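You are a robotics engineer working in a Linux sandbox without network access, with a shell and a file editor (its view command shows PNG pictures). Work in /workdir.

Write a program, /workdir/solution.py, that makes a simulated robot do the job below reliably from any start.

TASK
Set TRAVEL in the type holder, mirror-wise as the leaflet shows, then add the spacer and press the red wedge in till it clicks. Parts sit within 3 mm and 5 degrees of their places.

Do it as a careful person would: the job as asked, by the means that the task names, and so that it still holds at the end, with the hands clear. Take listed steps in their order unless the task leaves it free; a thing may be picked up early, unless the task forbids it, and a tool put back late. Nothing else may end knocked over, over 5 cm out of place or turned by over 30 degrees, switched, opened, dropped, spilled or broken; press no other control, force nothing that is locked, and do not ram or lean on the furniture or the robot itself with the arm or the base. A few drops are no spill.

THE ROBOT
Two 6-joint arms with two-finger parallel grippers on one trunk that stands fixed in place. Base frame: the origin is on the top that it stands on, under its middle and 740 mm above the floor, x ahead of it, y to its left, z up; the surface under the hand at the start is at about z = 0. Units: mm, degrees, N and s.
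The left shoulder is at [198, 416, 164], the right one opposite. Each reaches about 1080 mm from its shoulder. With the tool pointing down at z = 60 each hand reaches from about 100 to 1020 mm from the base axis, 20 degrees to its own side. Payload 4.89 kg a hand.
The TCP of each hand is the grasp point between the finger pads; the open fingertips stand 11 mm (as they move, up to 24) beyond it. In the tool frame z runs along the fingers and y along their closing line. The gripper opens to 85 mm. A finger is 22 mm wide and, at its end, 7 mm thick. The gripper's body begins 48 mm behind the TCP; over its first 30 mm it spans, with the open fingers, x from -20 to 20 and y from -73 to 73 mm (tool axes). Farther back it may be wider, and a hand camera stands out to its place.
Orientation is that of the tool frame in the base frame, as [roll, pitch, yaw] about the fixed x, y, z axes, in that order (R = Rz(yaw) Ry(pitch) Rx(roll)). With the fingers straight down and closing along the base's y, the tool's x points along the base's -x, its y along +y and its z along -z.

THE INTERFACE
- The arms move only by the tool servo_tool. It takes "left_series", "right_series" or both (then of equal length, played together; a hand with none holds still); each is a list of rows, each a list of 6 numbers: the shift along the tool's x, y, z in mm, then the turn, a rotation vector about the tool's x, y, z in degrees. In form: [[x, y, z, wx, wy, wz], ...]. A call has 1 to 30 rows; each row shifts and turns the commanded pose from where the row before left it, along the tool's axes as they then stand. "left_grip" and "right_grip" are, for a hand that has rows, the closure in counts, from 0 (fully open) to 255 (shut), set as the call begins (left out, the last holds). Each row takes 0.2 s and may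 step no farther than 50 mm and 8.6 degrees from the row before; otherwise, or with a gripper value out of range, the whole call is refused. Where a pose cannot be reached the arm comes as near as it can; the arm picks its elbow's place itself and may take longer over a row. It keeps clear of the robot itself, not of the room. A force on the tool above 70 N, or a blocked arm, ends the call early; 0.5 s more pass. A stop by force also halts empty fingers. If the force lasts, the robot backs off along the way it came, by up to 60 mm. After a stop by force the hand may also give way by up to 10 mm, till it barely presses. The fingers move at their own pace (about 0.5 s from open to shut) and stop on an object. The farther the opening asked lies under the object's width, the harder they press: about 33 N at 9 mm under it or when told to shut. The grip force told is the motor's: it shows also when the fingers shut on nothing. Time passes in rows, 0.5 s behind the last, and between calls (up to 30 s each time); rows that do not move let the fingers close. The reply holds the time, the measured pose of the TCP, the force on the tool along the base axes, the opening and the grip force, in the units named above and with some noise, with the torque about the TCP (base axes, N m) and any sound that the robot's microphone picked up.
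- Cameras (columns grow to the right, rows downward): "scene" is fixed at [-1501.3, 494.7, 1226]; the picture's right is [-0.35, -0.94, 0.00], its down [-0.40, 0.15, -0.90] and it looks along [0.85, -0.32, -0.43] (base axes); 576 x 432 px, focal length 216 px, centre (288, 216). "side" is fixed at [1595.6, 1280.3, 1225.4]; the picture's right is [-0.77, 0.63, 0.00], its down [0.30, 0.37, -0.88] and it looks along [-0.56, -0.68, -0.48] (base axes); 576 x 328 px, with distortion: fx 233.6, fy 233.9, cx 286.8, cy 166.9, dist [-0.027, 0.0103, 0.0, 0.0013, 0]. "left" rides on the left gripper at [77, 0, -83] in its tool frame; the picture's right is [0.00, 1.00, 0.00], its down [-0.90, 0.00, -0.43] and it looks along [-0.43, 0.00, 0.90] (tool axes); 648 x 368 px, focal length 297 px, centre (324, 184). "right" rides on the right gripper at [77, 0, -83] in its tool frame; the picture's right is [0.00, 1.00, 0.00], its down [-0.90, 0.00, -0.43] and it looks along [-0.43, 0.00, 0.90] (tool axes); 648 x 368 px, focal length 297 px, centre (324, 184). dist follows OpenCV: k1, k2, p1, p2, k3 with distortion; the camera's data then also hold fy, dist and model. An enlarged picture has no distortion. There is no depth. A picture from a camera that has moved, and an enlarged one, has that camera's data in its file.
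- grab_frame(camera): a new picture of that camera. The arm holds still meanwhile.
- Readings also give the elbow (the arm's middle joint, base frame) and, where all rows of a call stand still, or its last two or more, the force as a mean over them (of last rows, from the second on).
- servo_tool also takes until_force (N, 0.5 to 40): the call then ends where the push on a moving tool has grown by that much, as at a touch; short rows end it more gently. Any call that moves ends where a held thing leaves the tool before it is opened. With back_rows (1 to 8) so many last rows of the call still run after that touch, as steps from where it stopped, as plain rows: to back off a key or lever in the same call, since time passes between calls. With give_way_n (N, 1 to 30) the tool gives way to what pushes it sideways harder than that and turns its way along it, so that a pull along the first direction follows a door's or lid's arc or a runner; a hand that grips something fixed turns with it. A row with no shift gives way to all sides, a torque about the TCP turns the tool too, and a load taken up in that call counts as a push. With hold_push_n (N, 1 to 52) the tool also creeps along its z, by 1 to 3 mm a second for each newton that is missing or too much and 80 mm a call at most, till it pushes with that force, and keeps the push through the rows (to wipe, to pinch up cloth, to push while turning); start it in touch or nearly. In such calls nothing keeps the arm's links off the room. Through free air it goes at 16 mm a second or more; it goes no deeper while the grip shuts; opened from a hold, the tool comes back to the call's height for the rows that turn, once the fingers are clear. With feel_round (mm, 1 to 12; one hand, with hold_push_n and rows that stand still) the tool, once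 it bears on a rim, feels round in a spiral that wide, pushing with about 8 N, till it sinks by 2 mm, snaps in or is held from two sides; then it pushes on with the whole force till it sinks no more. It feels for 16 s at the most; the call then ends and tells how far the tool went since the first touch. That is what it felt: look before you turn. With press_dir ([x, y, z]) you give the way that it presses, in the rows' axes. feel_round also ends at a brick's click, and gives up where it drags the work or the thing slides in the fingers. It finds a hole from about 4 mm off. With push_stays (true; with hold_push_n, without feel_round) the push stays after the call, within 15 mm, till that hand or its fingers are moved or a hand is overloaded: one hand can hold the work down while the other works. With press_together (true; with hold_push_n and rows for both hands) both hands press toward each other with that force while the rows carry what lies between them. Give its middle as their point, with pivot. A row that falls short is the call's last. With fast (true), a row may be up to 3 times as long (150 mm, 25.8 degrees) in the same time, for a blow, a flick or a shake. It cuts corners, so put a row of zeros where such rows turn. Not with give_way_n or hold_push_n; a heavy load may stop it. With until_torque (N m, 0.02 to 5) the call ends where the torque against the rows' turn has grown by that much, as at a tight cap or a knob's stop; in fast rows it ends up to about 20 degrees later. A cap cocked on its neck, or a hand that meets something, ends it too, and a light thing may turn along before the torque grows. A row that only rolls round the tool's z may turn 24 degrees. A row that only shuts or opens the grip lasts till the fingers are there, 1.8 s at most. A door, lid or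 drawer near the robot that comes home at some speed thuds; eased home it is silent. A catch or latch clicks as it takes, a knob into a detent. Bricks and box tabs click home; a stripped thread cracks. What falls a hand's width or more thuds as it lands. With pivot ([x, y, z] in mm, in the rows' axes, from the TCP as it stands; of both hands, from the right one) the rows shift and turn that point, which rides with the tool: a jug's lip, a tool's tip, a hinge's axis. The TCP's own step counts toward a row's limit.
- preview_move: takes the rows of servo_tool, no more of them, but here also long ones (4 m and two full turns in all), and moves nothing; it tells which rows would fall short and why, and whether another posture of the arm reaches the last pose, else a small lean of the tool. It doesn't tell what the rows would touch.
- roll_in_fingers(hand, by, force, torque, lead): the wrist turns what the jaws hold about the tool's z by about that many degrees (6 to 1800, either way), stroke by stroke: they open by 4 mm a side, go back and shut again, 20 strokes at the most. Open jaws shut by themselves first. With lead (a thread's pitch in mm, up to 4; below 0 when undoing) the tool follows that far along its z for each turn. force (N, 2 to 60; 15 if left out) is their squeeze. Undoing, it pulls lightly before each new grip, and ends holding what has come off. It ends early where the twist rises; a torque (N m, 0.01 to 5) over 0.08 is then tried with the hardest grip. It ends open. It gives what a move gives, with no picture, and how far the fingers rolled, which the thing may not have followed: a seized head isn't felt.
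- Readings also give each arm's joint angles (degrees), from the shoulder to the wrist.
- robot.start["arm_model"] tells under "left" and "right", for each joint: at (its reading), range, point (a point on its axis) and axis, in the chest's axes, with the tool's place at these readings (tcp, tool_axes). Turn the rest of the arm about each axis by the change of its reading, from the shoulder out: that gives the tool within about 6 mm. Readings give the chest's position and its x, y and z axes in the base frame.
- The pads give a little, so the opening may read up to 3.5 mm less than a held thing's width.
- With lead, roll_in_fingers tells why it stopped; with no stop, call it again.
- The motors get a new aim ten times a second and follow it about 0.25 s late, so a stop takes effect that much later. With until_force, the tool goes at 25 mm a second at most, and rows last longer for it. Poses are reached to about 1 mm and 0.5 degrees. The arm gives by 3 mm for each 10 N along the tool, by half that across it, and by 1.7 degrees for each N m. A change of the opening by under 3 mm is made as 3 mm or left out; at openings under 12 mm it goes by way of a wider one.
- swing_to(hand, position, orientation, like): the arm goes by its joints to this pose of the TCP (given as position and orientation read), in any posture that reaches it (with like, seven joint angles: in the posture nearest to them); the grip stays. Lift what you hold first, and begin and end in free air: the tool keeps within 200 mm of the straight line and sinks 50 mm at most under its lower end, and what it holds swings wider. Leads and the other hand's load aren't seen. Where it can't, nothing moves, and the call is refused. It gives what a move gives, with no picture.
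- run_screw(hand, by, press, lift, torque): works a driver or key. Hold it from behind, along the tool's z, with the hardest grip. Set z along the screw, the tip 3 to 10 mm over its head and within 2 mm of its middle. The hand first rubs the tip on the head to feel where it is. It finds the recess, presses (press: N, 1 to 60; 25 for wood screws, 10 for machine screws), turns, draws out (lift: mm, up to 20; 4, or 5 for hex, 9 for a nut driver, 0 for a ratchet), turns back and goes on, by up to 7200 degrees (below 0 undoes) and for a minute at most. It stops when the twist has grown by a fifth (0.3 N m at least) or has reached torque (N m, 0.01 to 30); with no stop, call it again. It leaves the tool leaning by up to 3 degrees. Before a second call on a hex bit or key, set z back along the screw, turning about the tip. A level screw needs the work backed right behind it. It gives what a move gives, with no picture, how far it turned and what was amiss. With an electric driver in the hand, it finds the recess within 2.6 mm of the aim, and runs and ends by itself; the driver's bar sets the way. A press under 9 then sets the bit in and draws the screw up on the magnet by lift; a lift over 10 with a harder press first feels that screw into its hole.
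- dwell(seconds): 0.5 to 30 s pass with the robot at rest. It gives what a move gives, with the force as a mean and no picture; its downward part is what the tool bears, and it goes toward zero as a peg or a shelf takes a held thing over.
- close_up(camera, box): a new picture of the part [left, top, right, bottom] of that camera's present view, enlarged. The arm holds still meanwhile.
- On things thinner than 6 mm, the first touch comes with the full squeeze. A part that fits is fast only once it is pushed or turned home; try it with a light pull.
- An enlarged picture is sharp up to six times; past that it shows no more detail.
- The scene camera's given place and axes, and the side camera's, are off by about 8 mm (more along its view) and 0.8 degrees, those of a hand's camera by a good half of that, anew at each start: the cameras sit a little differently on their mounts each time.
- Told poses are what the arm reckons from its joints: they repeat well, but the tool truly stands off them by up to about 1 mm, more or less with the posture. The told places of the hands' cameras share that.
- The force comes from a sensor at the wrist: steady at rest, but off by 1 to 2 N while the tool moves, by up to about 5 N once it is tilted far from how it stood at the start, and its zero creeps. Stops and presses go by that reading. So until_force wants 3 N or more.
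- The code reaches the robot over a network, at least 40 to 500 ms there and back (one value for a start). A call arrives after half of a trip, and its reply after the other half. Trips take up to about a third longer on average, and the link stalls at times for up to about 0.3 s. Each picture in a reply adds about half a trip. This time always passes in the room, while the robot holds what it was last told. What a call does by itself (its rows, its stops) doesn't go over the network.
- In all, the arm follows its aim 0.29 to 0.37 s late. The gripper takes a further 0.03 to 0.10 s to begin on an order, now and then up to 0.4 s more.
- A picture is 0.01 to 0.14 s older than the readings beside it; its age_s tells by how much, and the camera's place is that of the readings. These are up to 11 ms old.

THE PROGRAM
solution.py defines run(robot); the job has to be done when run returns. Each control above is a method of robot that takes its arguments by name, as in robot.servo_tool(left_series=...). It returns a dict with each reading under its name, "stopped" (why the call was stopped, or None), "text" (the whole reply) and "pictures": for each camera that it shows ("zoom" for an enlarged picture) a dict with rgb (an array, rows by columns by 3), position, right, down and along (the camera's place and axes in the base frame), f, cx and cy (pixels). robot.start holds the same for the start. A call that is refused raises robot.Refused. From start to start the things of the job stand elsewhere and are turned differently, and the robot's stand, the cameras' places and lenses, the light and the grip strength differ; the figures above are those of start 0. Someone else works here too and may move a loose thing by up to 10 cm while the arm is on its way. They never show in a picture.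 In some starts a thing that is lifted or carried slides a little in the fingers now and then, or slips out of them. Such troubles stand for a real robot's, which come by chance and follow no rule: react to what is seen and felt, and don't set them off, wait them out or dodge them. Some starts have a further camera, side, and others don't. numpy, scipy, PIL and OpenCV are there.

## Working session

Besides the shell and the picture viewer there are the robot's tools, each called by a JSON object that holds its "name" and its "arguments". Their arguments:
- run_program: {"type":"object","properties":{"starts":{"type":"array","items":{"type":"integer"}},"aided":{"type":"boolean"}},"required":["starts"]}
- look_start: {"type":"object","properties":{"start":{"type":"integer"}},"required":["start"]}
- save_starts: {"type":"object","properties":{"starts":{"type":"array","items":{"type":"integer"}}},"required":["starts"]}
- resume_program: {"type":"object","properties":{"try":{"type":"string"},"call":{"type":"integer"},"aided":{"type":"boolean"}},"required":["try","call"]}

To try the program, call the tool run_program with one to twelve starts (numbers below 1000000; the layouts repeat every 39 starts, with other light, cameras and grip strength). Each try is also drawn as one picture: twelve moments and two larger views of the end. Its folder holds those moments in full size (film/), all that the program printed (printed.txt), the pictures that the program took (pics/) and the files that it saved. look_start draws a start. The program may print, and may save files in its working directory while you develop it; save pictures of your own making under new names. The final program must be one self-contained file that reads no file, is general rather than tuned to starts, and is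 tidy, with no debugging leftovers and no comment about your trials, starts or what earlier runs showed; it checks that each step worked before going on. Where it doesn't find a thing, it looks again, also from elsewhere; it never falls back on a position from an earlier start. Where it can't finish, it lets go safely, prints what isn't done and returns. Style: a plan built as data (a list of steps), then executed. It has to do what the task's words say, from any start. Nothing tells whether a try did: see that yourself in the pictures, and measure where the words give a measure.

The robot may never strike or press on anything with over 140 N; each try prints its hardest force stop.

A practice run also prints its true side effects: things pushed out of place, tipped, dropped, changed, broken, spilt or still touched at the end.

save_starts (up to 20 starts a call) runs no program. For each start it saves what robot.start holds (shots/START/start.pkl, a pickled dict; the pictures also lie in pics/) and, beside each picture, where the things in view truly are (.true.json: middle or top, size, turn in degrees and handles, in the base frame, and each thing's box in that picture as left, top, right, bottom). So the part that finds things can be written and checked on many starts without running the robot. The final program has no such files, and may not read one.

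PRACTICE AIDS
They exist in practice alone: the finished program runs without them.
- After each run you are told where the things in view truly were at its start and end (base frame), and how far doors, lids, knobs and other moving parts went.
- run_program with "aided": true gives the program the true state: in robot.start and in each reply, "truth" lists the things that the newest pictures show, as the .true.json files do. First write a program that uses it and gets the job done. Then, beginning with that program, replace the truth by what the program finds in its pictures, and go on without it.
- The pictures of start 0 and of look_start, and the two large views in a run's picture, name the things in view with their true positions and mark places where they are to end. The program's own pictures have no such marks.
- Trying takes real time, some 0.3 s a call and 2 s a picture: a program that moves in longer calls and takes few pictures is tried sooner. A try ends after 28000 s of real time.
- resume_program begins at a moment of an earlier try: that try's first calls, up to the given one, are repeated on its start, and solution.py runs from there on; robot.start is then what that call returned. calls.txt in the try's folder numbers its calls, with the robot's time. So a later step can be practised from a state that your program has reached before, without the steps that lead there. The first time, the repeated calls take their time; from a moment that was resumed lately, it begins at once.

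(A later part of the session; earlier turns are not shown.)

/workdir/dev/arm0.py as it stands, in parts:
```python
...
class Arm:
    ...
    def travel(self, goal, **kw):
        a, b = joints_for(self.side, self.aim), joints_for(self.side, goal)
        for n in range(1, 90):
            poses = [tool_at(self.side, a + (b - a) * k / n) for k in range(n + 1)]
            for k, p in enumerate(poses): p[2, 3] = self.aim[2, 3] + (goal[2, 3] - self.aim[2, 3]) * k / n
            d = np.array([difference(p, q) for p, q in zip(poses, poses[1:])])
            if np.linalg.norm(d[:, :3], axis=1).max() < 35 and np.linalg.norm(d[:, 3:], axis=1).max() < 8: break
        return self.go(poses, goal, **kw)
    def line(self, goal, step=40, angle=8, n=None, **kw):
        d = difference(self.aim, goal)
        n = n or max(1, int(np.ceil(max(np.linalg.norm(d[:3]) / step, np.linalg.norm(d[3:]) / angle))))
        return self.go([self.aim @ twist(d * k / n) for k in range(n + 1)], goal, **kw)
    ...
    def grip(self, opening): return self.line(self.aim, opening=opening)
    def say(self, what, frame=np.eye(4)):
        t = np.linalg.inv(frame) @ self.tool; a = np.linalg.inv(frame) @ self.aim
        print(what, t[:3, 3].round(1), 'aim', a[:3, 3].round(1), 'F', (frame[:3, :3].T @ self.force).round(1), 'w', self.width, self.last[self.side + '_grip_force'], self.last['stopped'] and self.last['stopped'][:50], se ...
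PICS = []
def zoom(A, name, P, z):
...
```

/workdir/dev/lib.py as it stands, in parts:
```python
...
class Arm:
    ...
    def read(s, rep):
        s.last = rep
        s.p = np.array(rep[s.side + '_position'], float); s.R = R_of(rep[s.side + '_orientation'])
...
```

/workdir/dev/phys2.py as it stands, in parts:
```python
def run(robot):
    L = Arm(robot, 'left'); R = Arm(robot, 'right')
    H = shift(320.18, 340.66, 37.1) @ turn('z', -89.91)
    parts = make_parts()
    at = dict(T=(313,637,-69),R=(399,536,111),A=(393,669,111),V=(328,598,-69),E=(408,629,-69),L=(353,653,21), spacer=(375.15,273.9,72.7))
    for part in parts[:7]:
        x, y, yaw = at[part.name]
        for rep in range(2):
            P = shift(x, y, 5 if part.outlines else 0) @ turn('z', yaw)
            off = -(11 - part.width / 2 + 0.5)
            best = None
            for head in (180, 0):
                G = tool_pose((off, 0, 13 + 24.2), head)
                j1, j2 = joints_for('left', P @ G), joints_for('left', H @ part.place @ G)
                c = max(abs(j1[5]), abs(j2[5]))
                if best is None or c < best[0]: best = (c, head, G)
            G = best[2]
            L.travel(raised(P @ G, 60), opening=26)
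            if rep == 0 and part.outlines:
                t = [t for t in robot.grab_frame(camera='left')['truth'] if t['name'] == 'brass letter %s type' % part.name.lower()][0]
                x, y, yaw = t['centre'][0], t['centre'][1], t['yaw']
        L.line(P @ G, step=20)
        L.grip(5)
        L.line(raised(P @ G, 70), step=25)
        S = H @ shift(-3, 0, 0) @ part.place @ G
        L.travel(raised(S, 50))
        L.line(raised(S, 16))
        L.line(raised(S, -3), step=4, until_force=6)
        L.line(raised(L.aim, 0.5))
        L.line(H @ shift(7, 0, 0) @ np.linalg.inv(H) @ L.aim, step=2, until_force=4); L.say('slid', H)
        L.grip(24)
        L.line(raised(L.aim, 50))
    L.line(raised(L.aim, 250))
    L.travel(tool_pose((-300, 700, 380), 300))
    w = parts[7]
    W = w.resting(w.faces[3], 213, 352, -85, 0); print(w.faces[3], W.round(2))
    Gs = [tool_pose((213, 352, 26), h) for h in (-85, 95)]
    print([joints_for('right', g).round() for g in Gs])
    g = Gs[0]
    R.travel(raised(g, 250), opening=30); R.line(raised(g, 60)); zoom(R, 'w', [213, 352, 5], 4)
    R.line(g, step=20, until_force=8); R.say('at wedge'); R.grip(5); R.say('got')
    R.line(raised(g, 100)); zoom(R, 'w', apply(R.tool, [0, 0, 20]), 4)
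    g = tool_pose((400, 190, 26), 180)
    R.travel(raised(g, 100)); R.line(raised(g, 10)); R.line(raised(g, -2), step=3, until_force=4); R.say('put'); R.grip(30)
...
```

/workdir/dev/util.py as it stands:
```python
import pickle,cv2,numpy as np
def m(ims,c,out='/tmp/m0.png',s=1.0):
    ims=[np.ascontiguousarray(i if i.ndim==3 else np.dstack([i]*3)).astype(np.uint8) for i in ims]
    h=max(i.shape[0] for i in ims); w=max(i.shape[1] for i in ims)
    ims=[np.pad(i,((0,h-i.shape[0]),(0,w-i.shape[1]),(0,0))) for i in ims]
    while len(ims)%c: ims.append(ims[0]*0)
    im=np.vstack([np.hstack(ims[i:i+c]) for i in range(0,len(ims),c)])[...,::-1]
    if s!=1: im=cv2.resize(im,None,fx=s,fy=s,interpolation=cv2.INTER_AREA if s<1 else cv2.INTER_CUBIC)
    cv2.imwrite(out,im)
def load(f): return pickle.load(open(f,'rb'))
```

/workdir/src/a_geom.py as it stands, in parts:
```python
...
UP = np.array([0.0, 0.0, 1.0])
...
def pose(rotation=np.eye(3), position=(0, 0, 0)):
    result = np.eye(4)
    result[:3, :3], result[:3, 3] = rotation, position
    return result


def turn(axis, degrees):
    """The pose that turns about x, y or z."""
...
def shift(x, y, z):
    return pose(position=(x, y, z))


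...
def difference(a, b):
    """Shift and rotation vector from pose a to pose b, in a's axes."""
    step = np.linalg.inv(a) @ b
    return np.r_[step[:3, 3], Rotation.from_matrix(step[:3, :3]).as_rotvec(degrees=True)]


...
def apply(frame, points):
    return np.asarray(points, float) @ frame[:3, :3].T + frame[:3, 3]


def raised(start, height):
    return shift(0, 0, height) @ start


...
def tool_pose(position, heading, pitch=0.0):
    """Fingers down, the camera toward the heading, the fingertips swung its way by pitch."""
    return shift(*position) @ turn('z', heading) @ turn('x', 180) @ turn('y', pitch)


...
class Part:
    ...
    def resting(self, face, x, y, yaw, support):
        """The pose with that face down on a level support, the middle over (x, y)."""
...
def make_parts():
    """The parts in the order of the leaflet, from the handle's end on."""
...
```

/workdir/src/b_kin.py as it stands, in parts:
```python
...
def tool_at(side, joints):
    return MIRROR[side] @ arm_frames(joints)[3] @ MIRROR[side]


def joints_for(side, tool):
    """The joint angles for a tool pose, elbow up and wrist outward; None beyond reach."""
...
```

```bash
cd /workdir; ls runs/014_start32/pics | head -30; python3 - <<'EOF'
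import json,glob
for f in sorted(glob.glob('runs/014_start32/pics/*true.json')):
    d=json.load(open(f))
    print(f[-22:],d['time_s'],[(t['centre'],t['yaw']) for t in d['things'] if 'letter v' in t['name']])
EOF
sed -n 36,48p runs/014_start32/calls.txt
```

```text
000_left.json
000_left.png
000_right.json
000_right.png
000_scene.json
000_scene.png
000_side.json
000_side.png
002_left.json
002_left.png
019_left.json
019_left.png
036_left.json
036_left.png
053_left.json
053_left.png
070_left.json
070_left.png
086_left.json
086_left.png
121_zoom.json
121_zoom.png
126_zoom.json
126_zoom.png
133_zoom.json
133_zoom.png
36 72.1 s servo_tool
37 73.8 s servo_tool
38 75.3 s servo_tool
39 76.7 s servo_tool
40 83.0 s servo_tool
41 83.4 s grab_frame
42 84.9 s servo_tool
43 86.5 s servo_tool
44 88.4 s servo_tool
45 90.0 s servo_tool
46 92.9 s servo_tool
47 94.2 s servo_tool
48 96.2 s servo_tool
```

```bash
cd /workdir/dev; python3 -c "
from util import *
ims=[cv2.imread('../runs/014_start32/pics/%s_left.png'%k)[...,::-1] for k in ('053','070')]
m(ims,2,s=1.0)
"
```

```text
(no output)
```

View /tmp/m0.png

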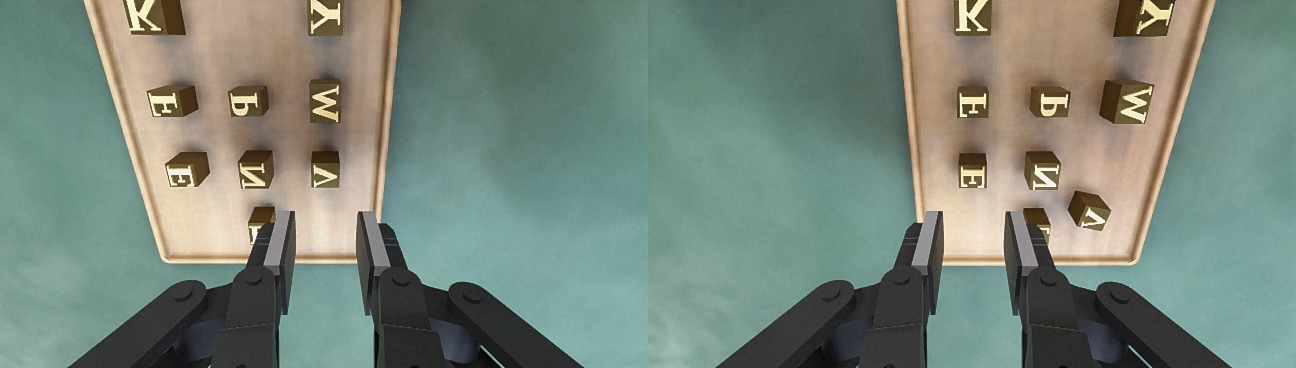

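```bash
cd /workdir; python3 - <<'EOF'
s=open('dev/phys2.py').read()
s=s.replace("for rep in range(2):","for rep in range(3):")
s=s.replace('''            if rep == 0 and part.outlines:
''','''            L.line(P @ G, step=20); L.grip(5)
            if L.width > 12: break
            L.grip(26); L.line(raised(P @ G, 70))
            if True:
''').replace('''        L.line(P @ G, step=20)
        L.grip(5)
        L.line(raised(P @ G, 70), step=25)''','''        L.line(raised(P @ G, 70), step=25)''').replace("print(w.faces[3], W.round(2))","pass")
open('dev/phys2.py','w').write(s)
EOF
cat src/a_geom.py src/b_kin.py dev/arm0.py dev/phys2.py > solution.py
```

```text
(no output)
```

{"name": "run_program", "arguments": {"starts": [32], "aided": true}}

```text
start 32: the program ran to its end; ended at 213 s after 97 calls; force stops 0; side effects: none; picture: runs/015_start32/film.png
truly, at the start (base frame, mm): brass letter t type middle [313.0, 637.0, 17.0], turned -69.0 degrees; brass letter r type middle [399.0, 536.0, 17.0], turned 111.0 degrees; brass letter a type middle [393.0, 669.0, 17.0], turned 111.0 degrees; brass letter v type middle [328.0, 598.0, 17.0], turned -69.0 degrees; brass letter e type middle [408.0, 629.0, 17.0], turned -69.0 degrees; brass letter l type middle [353.0, 653.0, 17.0], turned 21.0 degrees; steel spacer middle [375.0, 273.0, 10.0], turned 73.0 degrees; red locking wedge middle [213.0, 352.0, 4.0], turned -85.0 degrees; brass letter y type middle [359.0, 520.0, 17.0], turned -69.0 degrees; brass letter w type middle [343.0, 559.0, 17.0], turned 111.0 degrees; brass letter p type middle [383.0, 575.0, 17.0], turned -69.0 degrees; brass letter n type middle [368.0, 614.0, 17.0], turned -69.0 degrees; brass letter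 k type middle [439.0, 551.0, 17.0], turned 21.0 degrees; brass letter f type middle [423.0, 590.0, 17.0], turned -69.0 degrees; type case middle [376.0, 594.0, 6.0], turned -69.0 degrees; passport cover middle [410.0, 35.0, 5.0], turned -94.0 degrees
truly, at the end (base frame, mm): brass letter t type middle [320.0, 290.0, 38.0], turned -90.0 degrees; brass letter r type middle [320.0, 306.0, 38.0], turned -90.0 degrees; brass letter a type middle [320.0, 322.0, 38.0], turned -90.0 degrees; brass letter v type middle [320.0, 338.0, 38.0], turned -90.0 degrees; brass letter e type middle [320.0, 354.0, 38.0], turned -90.0 degrees; brass letter l type middle [320.0, 368.0, 38.0], turned -90.0 degrees; steel spacer middle [320.0, 381.0, 36.0], turned -90.0 degrees; red locking wedge middle [400.0, 190.0, 4.0], turned -180.0 degrees; passport cover middle [410.0, 35.0, 5.0], turned -94.0 degrees; foil stamp leaflet middle [612.0, 341.0, 133.0], turned -88.0 degrees; wooden palm middle [420.0, -213.0, 57.0], turned -90.0 degrees; foil order slip middle [535.0, 30.0, 0.0], turned -96.0 degrees; medium wooden finger middle [285.0, -277.0, 50.0], turned -90.0 degrees; long wooden finger middle [285.0, -231.0, 56.0], turned -90.0 degrees; short wooden finger middle [285.0, -185.0, 42.0], turned -90.0 degrees; wooden thumb middle [285.0, -89.0, 44.0], turned -90.0 degrees
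slid [46.9  0.  26.6] aim [46.9  0.  26.6] F [-1.1 -0.1  0.2] w 16.8 36.2 stopped in row 4 (left hand): the force on the too 
slid [30.8  0.3 27. ] aim [30.8  0.3 27. ] F [-1.  -0.2  0.2] w 16.8 36.2 stopped in row 4 (left hand): the force on the too 
slid [14.7 -0.2 25.7] aim [14.7 -0.2 25.7] F [-1.   0.   0.4] w 16.8 35.9 stopped in row 4 (left hand): the force on the too 
slid [-1.5  0.  26.2] aim [-1.5  0.  26.2] F [-0.9 -0.4  0.2] w 16.8 35.9 stopped in row 4 (left hand): the force on the too 
slid [-17.3   0.2  24.3] aim [-17.3   0.2  24.3] F [-0.9  0.2  0.6] w 16.8 36.0 stopped in row 4 (left hand): the force on the too 
slid [-31.6  -0.   26.4] aim [-31.6  -0.   26.4] F [-0.9  0.2  0.1] w 16.8 35.9 stopped in row 4 (left hand): the force on the too 
slid [-46.5  -0.1  26.5] aim [-46.5  -0.1  26.5] F [-1.7  0.   0.2] w 16.8 35.8 stopped in row 4 (left hand): the force on the too 
[array([ 69.,  50.,  67., 116.,  90., -26.]), array([ 69.,  50.,  67., 116.,  90., 154.])]
at wedge [213.1 352.   26. ] aim [213. 352.  26.] F [0.3 0.3 0.1] w 30.5 0.1 None 
got [213.1 351.9  26. ] aim [213. 352.  26.] F [0.2 0.3 0.3] w 16.8 35.3 None 
put [400.5 190.1  25.9] aim [400.5 190.1  25.9] F [-0.3  0.5  0. ] w 16.8 35.3 stopped in row 5 (right hand): the force on the to 
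[{'name': 'red locking wedge', 'centre': [400.0, 190.0, 4.0], 'size': [14.0, 17.0, 22.0], 'yaw': -180.0, 'tilt': 77, 'foot_top_z': [-5.0, 14.0]}]
```

```bash
cd /workdir; cat > dev/phys3.py <<'EOF'

def wedge_truth(L, p):
    t = [t for t in zoom(L, 'w', p, 3)['truth'] if 'wedge' in t['name']]
    print('   ', [(u['centre'], u['yaw'], u['tilt']) for u in t])
def run(robot):
    L = Arm(robot, 'left')
    H = shift(320.18, 340.66, 37.1) @ turn('z', -89.91)
    w = make_parts()[7]
    g = tool_pose((400, 190, 26), 180)
    L.line(raised(g, 60), opening=30); L.line(g, step=20); L.grip(5); L.line(raised(g, 30))
    g = tool_pose((400, 190, 26), 90)
    L.line(raised(g, 30)); L.line(raised(g, -3), step=5, until_force=4); L.grip(28); L.line(raised(g, 60))
    W = w.resting(w.faces[3], 400, 190, 90, 0)
    tau = 38
    G = shift(2.5, 0, 16) @ turn('y', tau) @ tool_pose((0, 0, 24.2), 0)
    print(joints_for('left', W @ G).round(), joints_for('left', H @ w.place @ G).round())
    L.travel(raised(W @ G @ shift(0, 0, -50), 30)); L.line(W @ G @ shift(0, 0, -50)); wedge_truth(L, [400, 190, 5])
    L.line(W @ G, step=10, until_force=5); L.say('at', W); L.grip(5); L.say('got', W)
    L.line(raised(W @ G, 100)); wedge_truth(L, apply(L.tool, [0, 0, 24]))
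    S = H @ shift(-0.5, 0, 0) @ w.place @ G
    L.travel(raised(S, 70)); L.line(raised(S, 25)); wedge_truth(L, apply(L.tool, [0, 0, 24]))
    L.line(raised(S, -3), step=3, until_force=4); L.say('in', H); print('   expected', (w.place @ G)[:3, 3].round(1))
    wedge_truth(L, apply(L.tool, [0, 0, 24]))
    L.grip(25); L.line(raised(L.aim, 50)); wedge_truth(L, apply(H @ w.place, [0, 0, 20]))
    top = H @ w.place @ tool_pose((-5, 0, 22 + 24), 0)
    L.travel(raised(top, 50)); wedge_truth(L, apply(H @ w.place, [0, 0, 20]))
    L.grip(0); L.line(raised(top, 15))
    L.line(raised(top, -3), step=2, until_force=4); L.say('touch', H); print('   expected', (np.linalg.inv(H) @ top)[:3, 3].round(1))
    for k in range(14):
        rep = L.line(raised(L.aim, -1.5)); L.say('push', H)
        if 'click' in rep['text'] or abs(L.force[2]) > 55: print(rep['text']); print(list(rep)); break
    L.line(raised(top, 50)); wedge_truth(L, apply(H @ w.place, [0, 0, 20]))
    pickle.dump(PICS, open('phys3.pkl', 'wb'))
EOF
sed -i 's/> 16:/> 26:/' dev/arm0.py
cat src/a_geom.py src/b_kin.py dev/arm0.py dev/phys3.py > solution.py
```

```text
(no output)
```

{"name": "resume_program", "arguments": {"try": "runs/015_start32", "call": 97, "aided": true}}

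```text
start 32: the program ran to its end; ended at 282 s after 44 calls; force stops 0; side effects: none; picture: runs/016_start32/film.png
truly, at the start (base frame, mm): brass letter t type middle [313.0, 637.0, 17.0], turned -69.0 degrees; brass letter r type middle [399.0, 536.0, 17.0], turned 111.0 degrees; brass letter a type middle [393.0, 669.0, 17.0], turned 111.0 degrees; brass letter v type middle [328.0, 598.0, 17.0], turned -69.0 degrees; brass letter e type middle [408.0, 629.0, 17.0], turned -69.0 degrees; brass letter l type middle [353.0, 653.0, 17.0], turned 21.0 degrees; steel spacer middle [375.0, 273.0, 10.0], turned 73.0 degrees; red locking wedge middle [213.0, 352.0, 4.0], turned -85.0 degrees; brass letter y type middle [359.0, 520.0, 17.0], turned -69.0 degrees; brass letter w type middle [343.0, 559.0, 17.0], turned 111.0 degrees; brass letter p type middle [383.0, 575.0, 17.0], turned -69.0 degrees; brass letter n type middle [368.0, 614.0, 17.0], turned -69.0 degrees; brass letter k type middle [439.0, 551.0, 17.0], turned 21.0 degrees; brass letter f type middle [423.0, 590.0, 17.0], turned -69.0 degrees; type case middle [376.0, 594.0, 6.0], turned -69.0 degrees; passport cover middle [410.0, 35.0, 5.0], turned -94.0 degrees
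truly, at the end (base frame, mm): brass letter t type middle [320.0, 290.0, 38.0], turned -90.0 degrees; brass letter r type middle [320.0, 306.0, 38.0], turned -90.0 degrees; brass letter a type middle [320.0, 322.0, 38.0], turned -90.0 degrees; brass letter v type middle [320.0, 338.0, 38.0], turned -90.0 degrees; brass letter e type middle [320.0, 354.0, 38.0], turned -90.0 degrees; brass letter l type middle [320.0, 368.0, 38.0], turned -90.0 degrees; steel spacer middle [320.0, 382.0, 36.0], turned -90.0 degrees; red locking wedge middle [320.0, 396.0, 37.0], turned -88.0 degrees; brass letter y type middle [359.0, 520.0, 17.0], turned -69.0 degrees; brass letter w type middle [343.0, 559.0, 17.0], turned 111.0 degrees; brass letter p type middle [383.0, 575.0, 17.0], turned -69.0 degrees; brass letter k type middle [439.0, 551.0, 17.0], turned 21.0 degrees; type case middle [376.0, 594.0, 6.0], turned -69.0 degrees; brass letter f type middle [423.0, 590.0, 17.0], turned -69.0 degrees; brass letter n type middle [368.0, 614.0, 17.0], turned -69.0 degrees; foil stamp leaflet middle [612.0, 341.0, 133.0], turned -88.0 degrees
7  35.8] aim [-59.4  -0.7  34.3] F [-0.1 -1.1  3.2] w 0.0 25.7 None 
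push [-59.4  -0.6  35.7] aim [-59.4  -0.7  32.8] F [ 0.4 -2.9  9.5] w 0.0 25.4 None 
push [-59.5  -0.5  35.6] aim [-59.4  -0.7  31.3] F [ 0.4 -3.9 12.6] w 0.0 25.7 None 
push [-59.6  -0.5  35.5] aim [-59.4  -0.7  29.8] F [ 0.5 -5.6 18.6] w 0.0 26.0 None 
push [-59.6  -0.4  35.5] aim [-59.4  -0.7  28.3] F [ 1.  -6.6 21.6] w 0.0 25.5 None 
push [-59.7  -0.4  35.4] aim [-59.4  -0.7  26.8] F [ 1.1 -8.5 27.7] w 0.0 26.0 None 
push [-59.6  -0.5  35.3] aim [-59.4  -0.7  25.3] F [ 0.4 -6.9 29.9] w 0.0 26.3 None 
push [-59.7  -0.3  34.4] aim [-59.4  -0.7  23.8] F [  2.4 -10.1  33.7] w 0.0 26.1 None 
push [-59.7  -0.3  34.4] aim [-59.4  -0.7  22.3] F [  2.3 -11.1  36.8] w 0.0 25.8 None 
push [-59.7  -0.2  34.4] aim [-59.4  -0.7  20.8] F [  2.7 -12.6  43. ] w 0.0 25.5 None 
push [-59.7  -0.2  34.3] aim [-59.4  -0.7  19.3] F [  3.  -13.4  45.5] w 0.0 25.9 None 
push [-59.6  -0.2  34.3] aim [-59.4  -0.7  17.8] F [  3.2 -14.9  51.7] w 0.0 25.8 None 
push [-59.6  -0.1  34.3] aim [-59.4  -0.7  16.3] F [  3.6 -15.3  54.9] w 0.0 26.1 None 
push [-59.6  -0.1  34.3] aim [-59.4  -0.7  14.8] F [  2.2 -14.7  59.8] w 0.0 25.7 None 
time_s: 280.2
left_position: [320.0, 400.3, 71.4]
left_orientation: [-179.9, 0.3, -90.5]
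left_wrist_force: [-14.7, -2.2, 59.8]
left_moment: [-0.29, 0.32, -0.36]
left_gripper_width: 0.0
left_grip_force: 25.7
left_joint angles: [-26.4, -27.3, 0.0, 153.0, 125.9, 90.2, 63.0]
left_elbow: [-110.9, 327.0, 541.9]
right_position: [399.4, -301.5, 399.0]
right_orientation: [179.8, 0.1, -180.0]
right_wrist_force: [0.2, 0.4, -0.2]
right_moment: [-0.04, 0.06, -0.01]
right_gripper_width: 30.0
right_grip_force: 0.0
right_joint angles: [-2.7, -20.7, 0.0, 99.0, 78.3, 89.8, -2.8]
right_elbow: [-89.9, -406.0, 561.9]
left joints allow a turn about the tool's z of: [230.0, -110.0]
chest position: [-0.0, -0.1, 163.9]
chest axes: [[1.0, 0.0, 0.0006], [0.0, 1.0, 0.0008], [-0.0006, -0.0008, 1.0]]
head pan, tilt: [34.2, 51.9]
['stopped', 'text', 'time_s', 'left_position', 'left_orientation', 'left_wrist_force', 'left_moment', 'left_gripper_width', 'left_grip_force', 'left_joint angles', 'left_elbow', 'right_position', 'right_orientation', 'right_wrist_force', 'right_moment', 'right_gripper_width', 'right_grip_force', 'right_joint angles', 'right_elbow', "left joints allow a turn about the tool's z of", 'chest position', 'chest axes', 'head pan, tilt', 'truth', 'pictures']
    [([320.0, 396.0, 37.0], -88.0, 0)]
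```

```bash
cd /workdir; head -16 runs/016_start32/printed.txt; cd dev; python3 -c "
from util import *
P=load('../runs/016_start32/phys3.pkl')
m([p['rgb'] for n,p in P],4,s=0.62)
"
```

```text
[ 35.  23. 117. 115. 121. -48.] [ 12.  -4. 149. 136. 127. 105.]
    [([399.0, 190.0, 4.0], 90.0, 77)]
at [17.4  0.  34.7] aim [17.4  0.  35.1] F [-2.2 -0.9 -1.1] w 28.0 0.1 None 
got [17.4  0.  34.7] aim [17.4  0.  35.1] F [-2.1 -0.8 -0.9] w 17.1 36.2 None 
    [([399.0, 190.0, 104.0], 91.0, 77)]
    [([319.0, 395.0, 62.0], -90.0, 1)]
in [-37.9   0.5  34. ] aim [-37.9   0.5  34. ] F [-1.   0.5 -2.9] w 17.1 36.2 stopped in row 8 (left hand): the force on the too 
   expected [-37.1   0.   24.1]
    [([320.0, 395.0, 47.0], -90.0, 1)]
    [([320.0, 395.0, 38.0], -88.0, 0)]
    [([320.0, 395.0, 38.0], -88.0, 0)]
touch [-59.4  -0.7  35.8] aim [-59.4  -0.7  35.8] F [-0.1 -0.6  0.9] w 0.0 29.3 stopped in row 9 (left hand): the force on the too 
   expected [-59.4  -0.   35. ]
push [-59.4  -0.7  35.8] aim [-59.4  -0.7  34.3] F [-0.1 -1.1  3.2] w 0.0 25.7 None 
push [-59.4  -0.6  35.7] aim [-59.4  -0.7  32.8] F [ 0.4 -2.9  9.5] w 0.0 25.4 None 
push [-59.5  -0.5  35.6] aim [-59.4  -0.7  31.3] F [ 0.4 -3.9 12.6] w 0.0 25.7 None 
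```

View /tmp/m0.png

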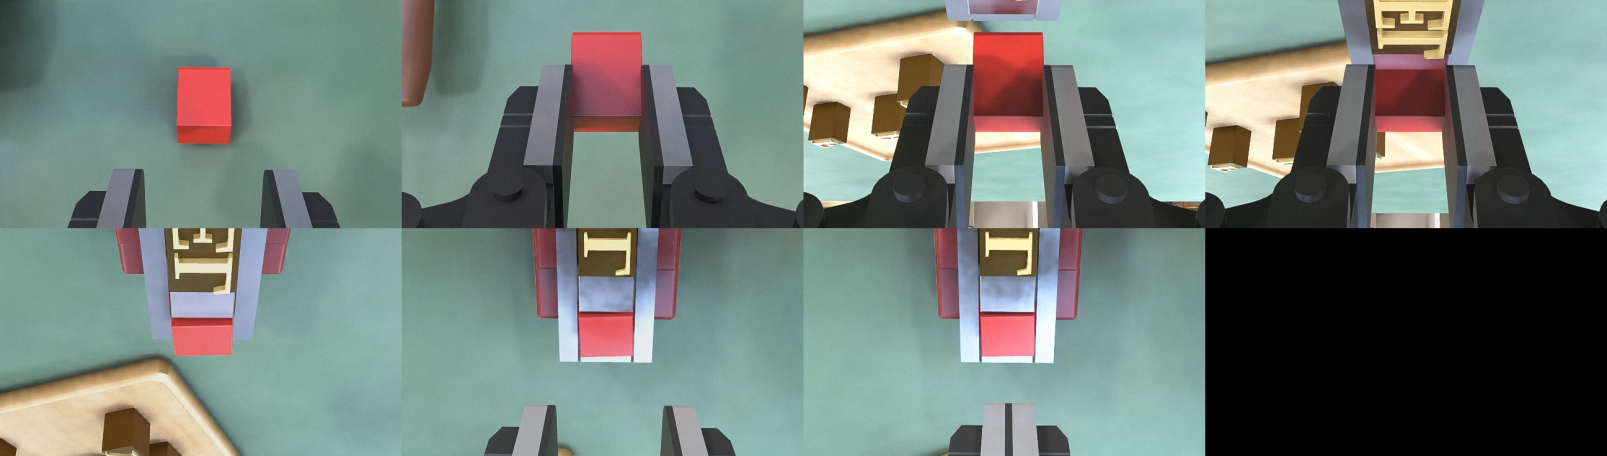

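```bash
cd /workdir; tail -22 runs/016_start32/calls.txt | head -8; cat > dev/phys4.py <<'EOF'

def run(robot):
    L = Arm(robot, 'left')
    H = shift(320.18, 340.66, 37.1) @ turn('z', -89.91)
    base = set(robot.start)
    print(L.tool[:3, 3])
    for k in range(12):
        rep = L.line(raised(L.aim, -1.5)); L.say('push', H)
        print('   ', {k: rep[k] for k in rep if k not in base and k != 'truth'}, [l for l in rep['text'].split('\n') if not l.startswith(('left', 'right', 'chest', 'head', 'time'))])
    L.line(raised(L.aim, 70))
EOF
cat src/a_geom.py src/b_kin.py dev/arm0.py dev/phys4.py > solution.py
```

```text
120 253.8 s close_up
121 256.3 s servo_tool
122 256.7 s close_up
123 258.3 s servo_tool
124 259.6 s servo_tool
125 262.5 s servo_tool
126 263.8 s servo_tool
127 265.1 s servo_tool
```

{"name": "resume_program", "arguments": {"try": "runs/016_start32", "call": 125}}

```text
start 32: the program ran to its end; ended at 279 s after 13 calls; force stops 0; side effects: none; picture: runs/017_start32/film.png
truly, at the start (base frame, mm): brass letter t type middle [313.0, 637.0, 17.0], turned -69.0 degrees; brass letter r type middle [399.0, 536.0, 17.0], turned 111.0 degrees; brass letter a type middle [393.0, 669.0, 17.0], turned 111.0 degrees; brass letter v type middle [328.0, 598.0, 17.0], turned -69.0 degrees; brass letter e type middle [408.0, 629.0, 17.0], turned -69.0 degrees; brass letter l type middle [353.0, 653.0, 17.0], turned 21.0 degrees; steel spacer middle [375.0, 273.0, 10.0], turned 73.0 degrees; red locking wedge middle [213.0, 352.0, 4.0], turned -85.0 degrees; brass letter y type middle [359.0, 520.0, 17.0], turned -69.0 degrees; brass letter w type middle [343.0, 559.0, 17.0], turned 111.0 degrees; brass letter p type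 middle [383.0, 575.0, 17.0], turned -69.0 degrees; brass letter n type middle [368.0, 614.0, 17.0], turned -69.0 degrees; brass letter k type middle [439.0, 551.0, 17.0], turned 21.0 degrees; brass letter f type middle [423.0, 590.0, 17.0], turned -69.0 degrees; type case middle [376.0, 594.0, 6.0], turned -69.0 degrees; passport cover middle [410.0, 35.0, 5.0], turned -94.0 degrees
truly, at the end (base frame, mm): brass letter y type middle [359.0, 520.0, 17.0], turned -69.0 degrees; brass letter w type middle [343.0, 559.0, 17.0], turned 111.0 degrees; brass letter p type middle [383.0, 575.0, 17.0], turned -69.0 degrees; brass letter k type middle [439.0, 551.0, 17.0], turned 21.0 degrees; type case middle [376.0, 594.0, 6.0], turned -69.0 degrees; brass letter f type middle [423.0, 590.0, 17.0], turned -69.0 degrees; brass letter n type middle [368.0, 614.0, 17.0], turned -69.0 degrees; foil stamp leaflet middle [612.0, 341.0, 133.0], turned -88.0 degrees; wooden palm middle [420.0, -213.0, 57.0], turned -90.0 degrees; medium wooden finger middle [285.0, -277.0, 50.0], turned -90.0 degrees; long wooden finger middle [285.0, -231.0, 56.0], turned -90.0 degrees; short wooden finger middle [285.0, -185.0, 42.0], turned -90.0 degrees; passport cover middle [410.0, 35.0, 5.0], turned -94.0 degrees; medium wooden finger middle [285.0, -139.0, 50.0], turned -90.0 degrees; palm block middle [420.0, -218.0, 15.0], turned -90.0 degrees; marble plinth middle [325.0, -420.0, 66.0], turned -90.0 degrees
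[319.4 400.1  72.8]
push [-59.4  -0.7  35.7] aim [-59.4  -0.7  34.2] F [-0.1 -1.1  3.2] w 0.0 26.0 None 
    {} []
push [-59.4  -0.6  35.6] aim [-59.4  -0.7  32.7] F [ 0.4 -2.9  9.5] w 0.0 26.1 None 
    {} []
push [-59.5  -0.5  35.5] aim [-59.4  -0.7  31.2] F [ 0.6 -3.9 12.8] w 0.0 26.0 None 
    {} []
push [-59.6  -0.5  35.4] aim [-59.4  -0.7  29.7] F [ 0.5 -5.6 18.6] w 0.0 25.6 None 
    {} []
push [-59.6  -0.4  35.4] aim [-59.4  -0.7  28.2] F [ 1.  -6.6 21.6] w 0.0 26.3 None 
    {} []
push [-59.7  -0.4  35.3] aim [-59.4  -0.7  26.7] F [ 1.1 -8.5 27.7] w 0.0 26.2 None 
    {} []
push [-59.6  -0.5  35.2] aim [-59.4  -0.7  25.2] F [ 0.4 -6.9 29.9] w 0.0 25.7 None 
    {} []
push [-59.9  -0.4  34.2] aim [-59.4  -0.7  23.7] F [  2.4 -10.1  33.7] w 0.0 26.0 None 
    {'heard': 'snap'} ['heard: snap']
push [-59.9  -0.4  34.2] aim [-59.4  -0.7  22.2] F [  2.3 -11.1  36.8] w 0.0 26.0 None 
    {} []
push [-59.9  -0.3  34.2] aim [-59.4  -0.7  20.7] F [  2.7 -12.6  43. ] w 0.0 25.9 None 
    {} []
push [-59.9  -0.3  34.1] aim [-59.4  -0.7  19.2] F [  3.  -13.4  45.5] w 0.0 26.1 None 
    {} []
push [-59.8  -0.3  34.1] aim [-59.4  -0.7  17.7] F [  3.2 -14.9  51.7] w 0.0 25.4 None 
    {} []
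```

```bash
cd /workdir/dev; python3 -c "
from util import *
import glob
ims=[]
for f in sorted(glob.glob('../runs/00[78]*/survey.pkl')):
    P,T=load(f); print(f,[(n,p['tcp'].round().tolist()) for n,p in P][:4], len(T))
    ims.append(P[0][1]['rgb'])
m(ims,2)
print(P[0][1].keys())
"; cat explore5.py | head -50
```

```text
../runs/007_start0/survey.pkl [('L', [379.0, 450.0, 400.0]), ('Lz', [379.0, 450.0, 400.0]), ('Lz', [379.0, 450.0, 400.0]), ('Lz', [379.0, 450.0, 400.0])] 23
../runs/007_start1/survey.pkl [('L', [381.0, 451.0, 401.0]), ('Lz', [381.0, 451.0, 401.0]), ('Lz', [381.0, 451.0, 401.0]), ('Lz', [381.0, 451.0, 401.0])] 16
../runs/007_start2/survey.pkl [('L', [380.0, 451.0, 401.0]), ('Lz', [380.0, 451.0, 401.0]), ('Lz', [380.0, 451.0, 401.0]), ('Lz', [380.0, 451.0, 401.0])] 21
../runs/008_start23/survey.pkl [('L', [380.0, 450.0, 400.0]), ('Lz', [380.0, 450.0, 400.0]), ('Lz', [380.0, 450.0, 400.0]), ('Lz', [380.0, 450.0, 400.0])] 21
../runs/008_start24/survey.pkl [('L', [379.0, 450.0, 400.0]), ('Lz', [379.0, 450.0, 400.0]), ('Lz', [379.0, 450.0, 400.0]), ('Lz', [379.0, 450.0, 400.0])] 19
../runs/008_start27/survey.pkl [('L', [379.0, 450.0, 400.0]), ('Lz', [379.0, 450.0, 400.0]), ('Lz', [379.0, 450.0, 400.0]), ('Lz', [379.0, 450.0, 400.0])] 22
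dict_keys(['position', 'right', 'down', 'along', 'f', 'cx', 'cy', 'age_s', 'rgb', 'tcp', 'R', 'keys', 'side', 'joints', 'width'])
import re
def run(robot):
    L = Arm(robot, 'left'); Rr = Arm(robot, 'right')
    L.move([*L.p[:2], 380]); L.move([300, 700, 380]); L.move([270, 700, 150], grip=170)
    out = []
    def probe(A, p0, p, R):
        # to p0 first, then straight to p in short rows
        keep = A.p, A.R
        rows = A.rows(p0, R, n=4); A.p, A.R = np.array(p0, float), R
        rows += A.rows(p, R, n=26); A.p, A.R = keep
        t = robot.preview_move(**{A.side + '_series': rows})['text']
        out.append((list(p0), list(p), R, t))
        mm = re.search(r'row (\d+)', t)
        return (int(mm.group(1)) if mm else 31), t
    e = np.array([np.cos(.9), np.sin(.9), 0]); B = np.array([60, 420, 0.])
    for z, tilt in ((35, 0), (63, 0), (110, 0), (63, 20), (63, -20), (55, 38), (55, -38)):
        line = []
        for rel in range(0, 360, 30):
            yaw = np.degrees(.9) + rel
            k, t = probe(L, B + 360 * e + [0, 0, z], B + 100 * e + [0, 0, z], down(yaw, tilt))
            line.append('%4d' % (360 - (k - 5) * 10) if k > 4 else '  --')
        print(z, '%3d' % tilt, *line)
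    pickle.dump(out, open('probe.pkl', 'wb'))
    for i in (0, 3, 6, 9, 12, 15, 40): print(re.sub(r'row (\d+, )+', 'row ..', out[i][3]))
```

View /tmp/m0.png

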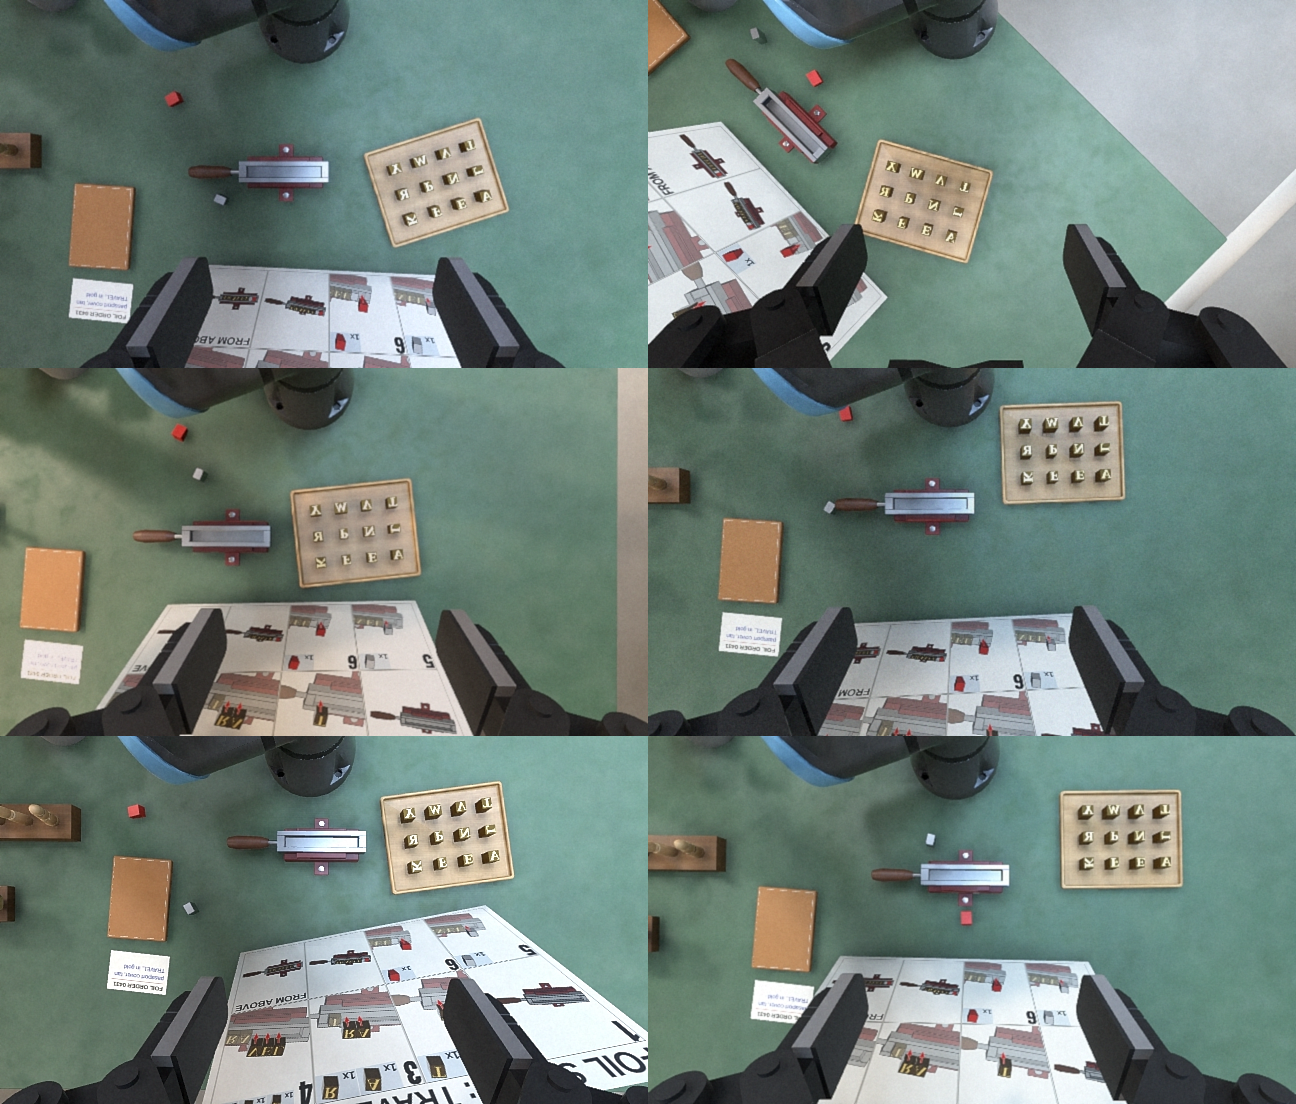

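```bash
cd /workdir; cat > dev/probe2.py <<'EOF'

def run(robot):
    L = Arm(robot, 'left'); R = Arm(robot, 'right')
    rng = np.random.default_rng(1); out = []
    def up(A, z): A.line(raised(A.aim, z - A.aim[2, 3]))
    up(L, 380); up(R, 400); R.travel(tool_pose((400, -300, 400), 180))
    L.travel(tool_pose((300, 700, 380), 220), opening=26)
    def probe(A, a, b):
        j0, j1 = joints_for(A.side, A.aim), joints_for(A.side, a)
        if j1 is None or abs(j1[5]) > 150: return
        poses = [tool_at(A.side, j0 + (j1 - j0) * k / 6) for k in range(6)] + [pose(a[:3, :3], a[:3, 3] + (b - a[:3, 3]) * k / 24) for k in range(25)]
        t = robot.preview_move(**{A.side + '_series': [difference(p, q).tolist() for p, q in zip(poses, poses[1:])]})['text']
        out.append((A.side, poses, t))
    B = np.array([60, 420, 0.])
    for k in range(330):
        az = rng.uniform(-1.2, 1.2); e = np.array([np.cos(az), np.sin(az), 0]); z = rng.choice([25, 42, 63, 110, 160, 250, 380]) * UP
        probe(L, tool_pose(B + 340 * e + z, rng.uniform(0, 360), rng.choice([0, 0, 15, -15, 30, -30, 45, -45])), B + 100 * e + z)
    L.travel(tool_pose((-300, 700, 380), 330)); print(L.joints)
    R.travel(tool_pose((400, 0, 400), 230), opening=26)
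    for k in range(330):
        x = rng.uniform(60, 330); z = rng.choice([25, 42, 63, 110, 160, 250, 380])
        probe(R, tool_pose((x, 130, z), rng.uniform(0, 360), rng.choice([0, 0, 0, 15, -15, 30, -30])), np.array([x, 610, z]))
    pickle.dump((out, L.joints), open('probe2.pkl', 'wb'))
EOF
cat src/a_geom.py src/b_kin.py dev/arm0.py dev/probe2.py > solution.py
```

```text
(no output)
```

{"name": "run_program", "arguments": {"starts": [24], "aided": true}}

```text
start 24: the program ran to its end; ended at 154 s after 541 calls; force stops 0; side effects: none; picture: runs/018_start24/film.png
truly, at the start (base frame, mm): brass letter r type middle [214.0, 588.0, 17.0], turned 98.0 degrees; brass letter a type middle [239.0, 718.0, 17.0], turned 98.0 degrees; brass letter e type middle [245.0, 677.0, 17.0], turned -82.0 degrees; red locking wedge middle [163.0, 127.0, 4.0], turned -81.0 degrees; foil order slip middle [435.0, 130.0, 0.0], turned -96.0 degrees; wooden palm middle [320.0, -113.0, 57.0], turned -90.0 degrees; passport cover middle [310.0, 135.0, 5.0], turned -94.0 degrees; palm block middle [320.0, -118.0, 15.0], turned -90.0 degrees; wooden thumb middle [185.0, 11.0, 44.0], turned -90.0 degrees; medium wooden finger middle [185.0, -39.0, 50.0], turned -90.0 degrees; short wooden finger middle [185.0, -85.0, 42.0], turned -90.0 degrees; long wooden finger middle [185.0, -131.0, 56.0], turned -90.0 degrees; finger block middle [185.0, -85.0, 10.0], turned -90.0 degrees; medium wooden finger middle [185.0, -177.0, 50.0], turned -90.0 degrees; brass letter f type middle [251.0, 635.0, 17.0], turned -82.0 degrees
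truly, at the end (base frame, mm): brass letter t type middle [154.0, 706.0, 17.0], turned -82.0 degrees; brass letter r type middle [214.0, 588.0, 17.0], turned 98.0 degrees; brass letter a type middle [239.0, 718.0, 17.0], turned 98.0 degrees; brass letter v type middle [160.0, 665.0, 17.0], turned -82.0 degrees; brass letter e type middle [245.0, 677.0, 17.0], turned -82.0 degrees; brass letter l type middle [197.0, 712.0, 17.0], turned 8.0 degrees; steel spacer middle [326.0, 224.0, 10.0], turned -60.0 degrees; red locking wedge middle [163.0, 127.0, 4.0], turned -81.0 degrees; wooden palm middle [320.0, -113.0, 57.0], turned -90.0 degrees; medium wooden finger middle [185.0, -39.0, 50.0], turned -90.0 degrees; wooden thumb middle [185.0, 11.0, 44.0], turned -90.0 degrees; palm block middle [320.0, -118.0, 15.0], turned -90.0 degrees; foil order slip middle [435.0, 130.0, 0.0], turned -96.0 degrees; short wooden finger middle [185.0, -85.0, 42.0], turned -90.0 degrees; long wooden finger middle [185.0, -131.0, 56.0], turned -90.0 degrees; passport cover middle [310.0, 135.0, 5.0], turned -94.0 degrees
[-159.4   -7.4   92.    84.5   89.8   -9.3]
```

```bash
cd /workdir; cat > dev/fit_reach.py <<'EOF'
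import pickle,re,collections
exec(open('src/a_geom.py').read()); exec(open('src/b_kin.py').read())
out,LJ=pickle.load(open('runs/018_start24/probe2.pkl','rb'))
c=collections.Counter()
data=[]
for side,poses,t in out:
    mm=re.search(r'fall short: row (\d+)',t)
    k=int(mm.group(1)) if mm else 31
    why=re.search(r'\(row \d+: ([^;)]*)',t); why=why.group(1) if why else ''
    c[side,k<=6,re.sub(r'\d+','N',why)]+=1
    if k>6: data.append((side,poses,k,why))
for k,v in c.items(): print(k,v)
print([t for s,p,t in out if 'fall short' in t][0])
pickle.dump((data,LJ),open('dev/reach.pkl','wb'))
EOF
python3 dev/fit_reach.py
```

```text
('left', False, "the arm would meet the robot's body") 193
('left', False, '') 22
('left', False, "the arm can't take that pose from this posture") 18
('left', True, "the arm would meet the robot's body") 23
('left', False, 'joint N at its end (N is at the shoulder') 5
('right', False, 'the arm would meet the other arm') 128
('right', False, 'joint N at its end (N is at the shoulder') 66
('right', False, "the arm would meet the robot's body") 71
('right', False, 'the arm is stretched') 2
('right', True, "the arm would meet the robot's body") 7
left hand would fall short: row 17, 18, 19, 20, 21, 22, 23, 24, 25, 26, 27, 28, 29, 30 (row 17: the arm would meet the robot's body; short by 11.0 mm and 0.0 degrees; no clear posture reaches the last pose from here)
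```

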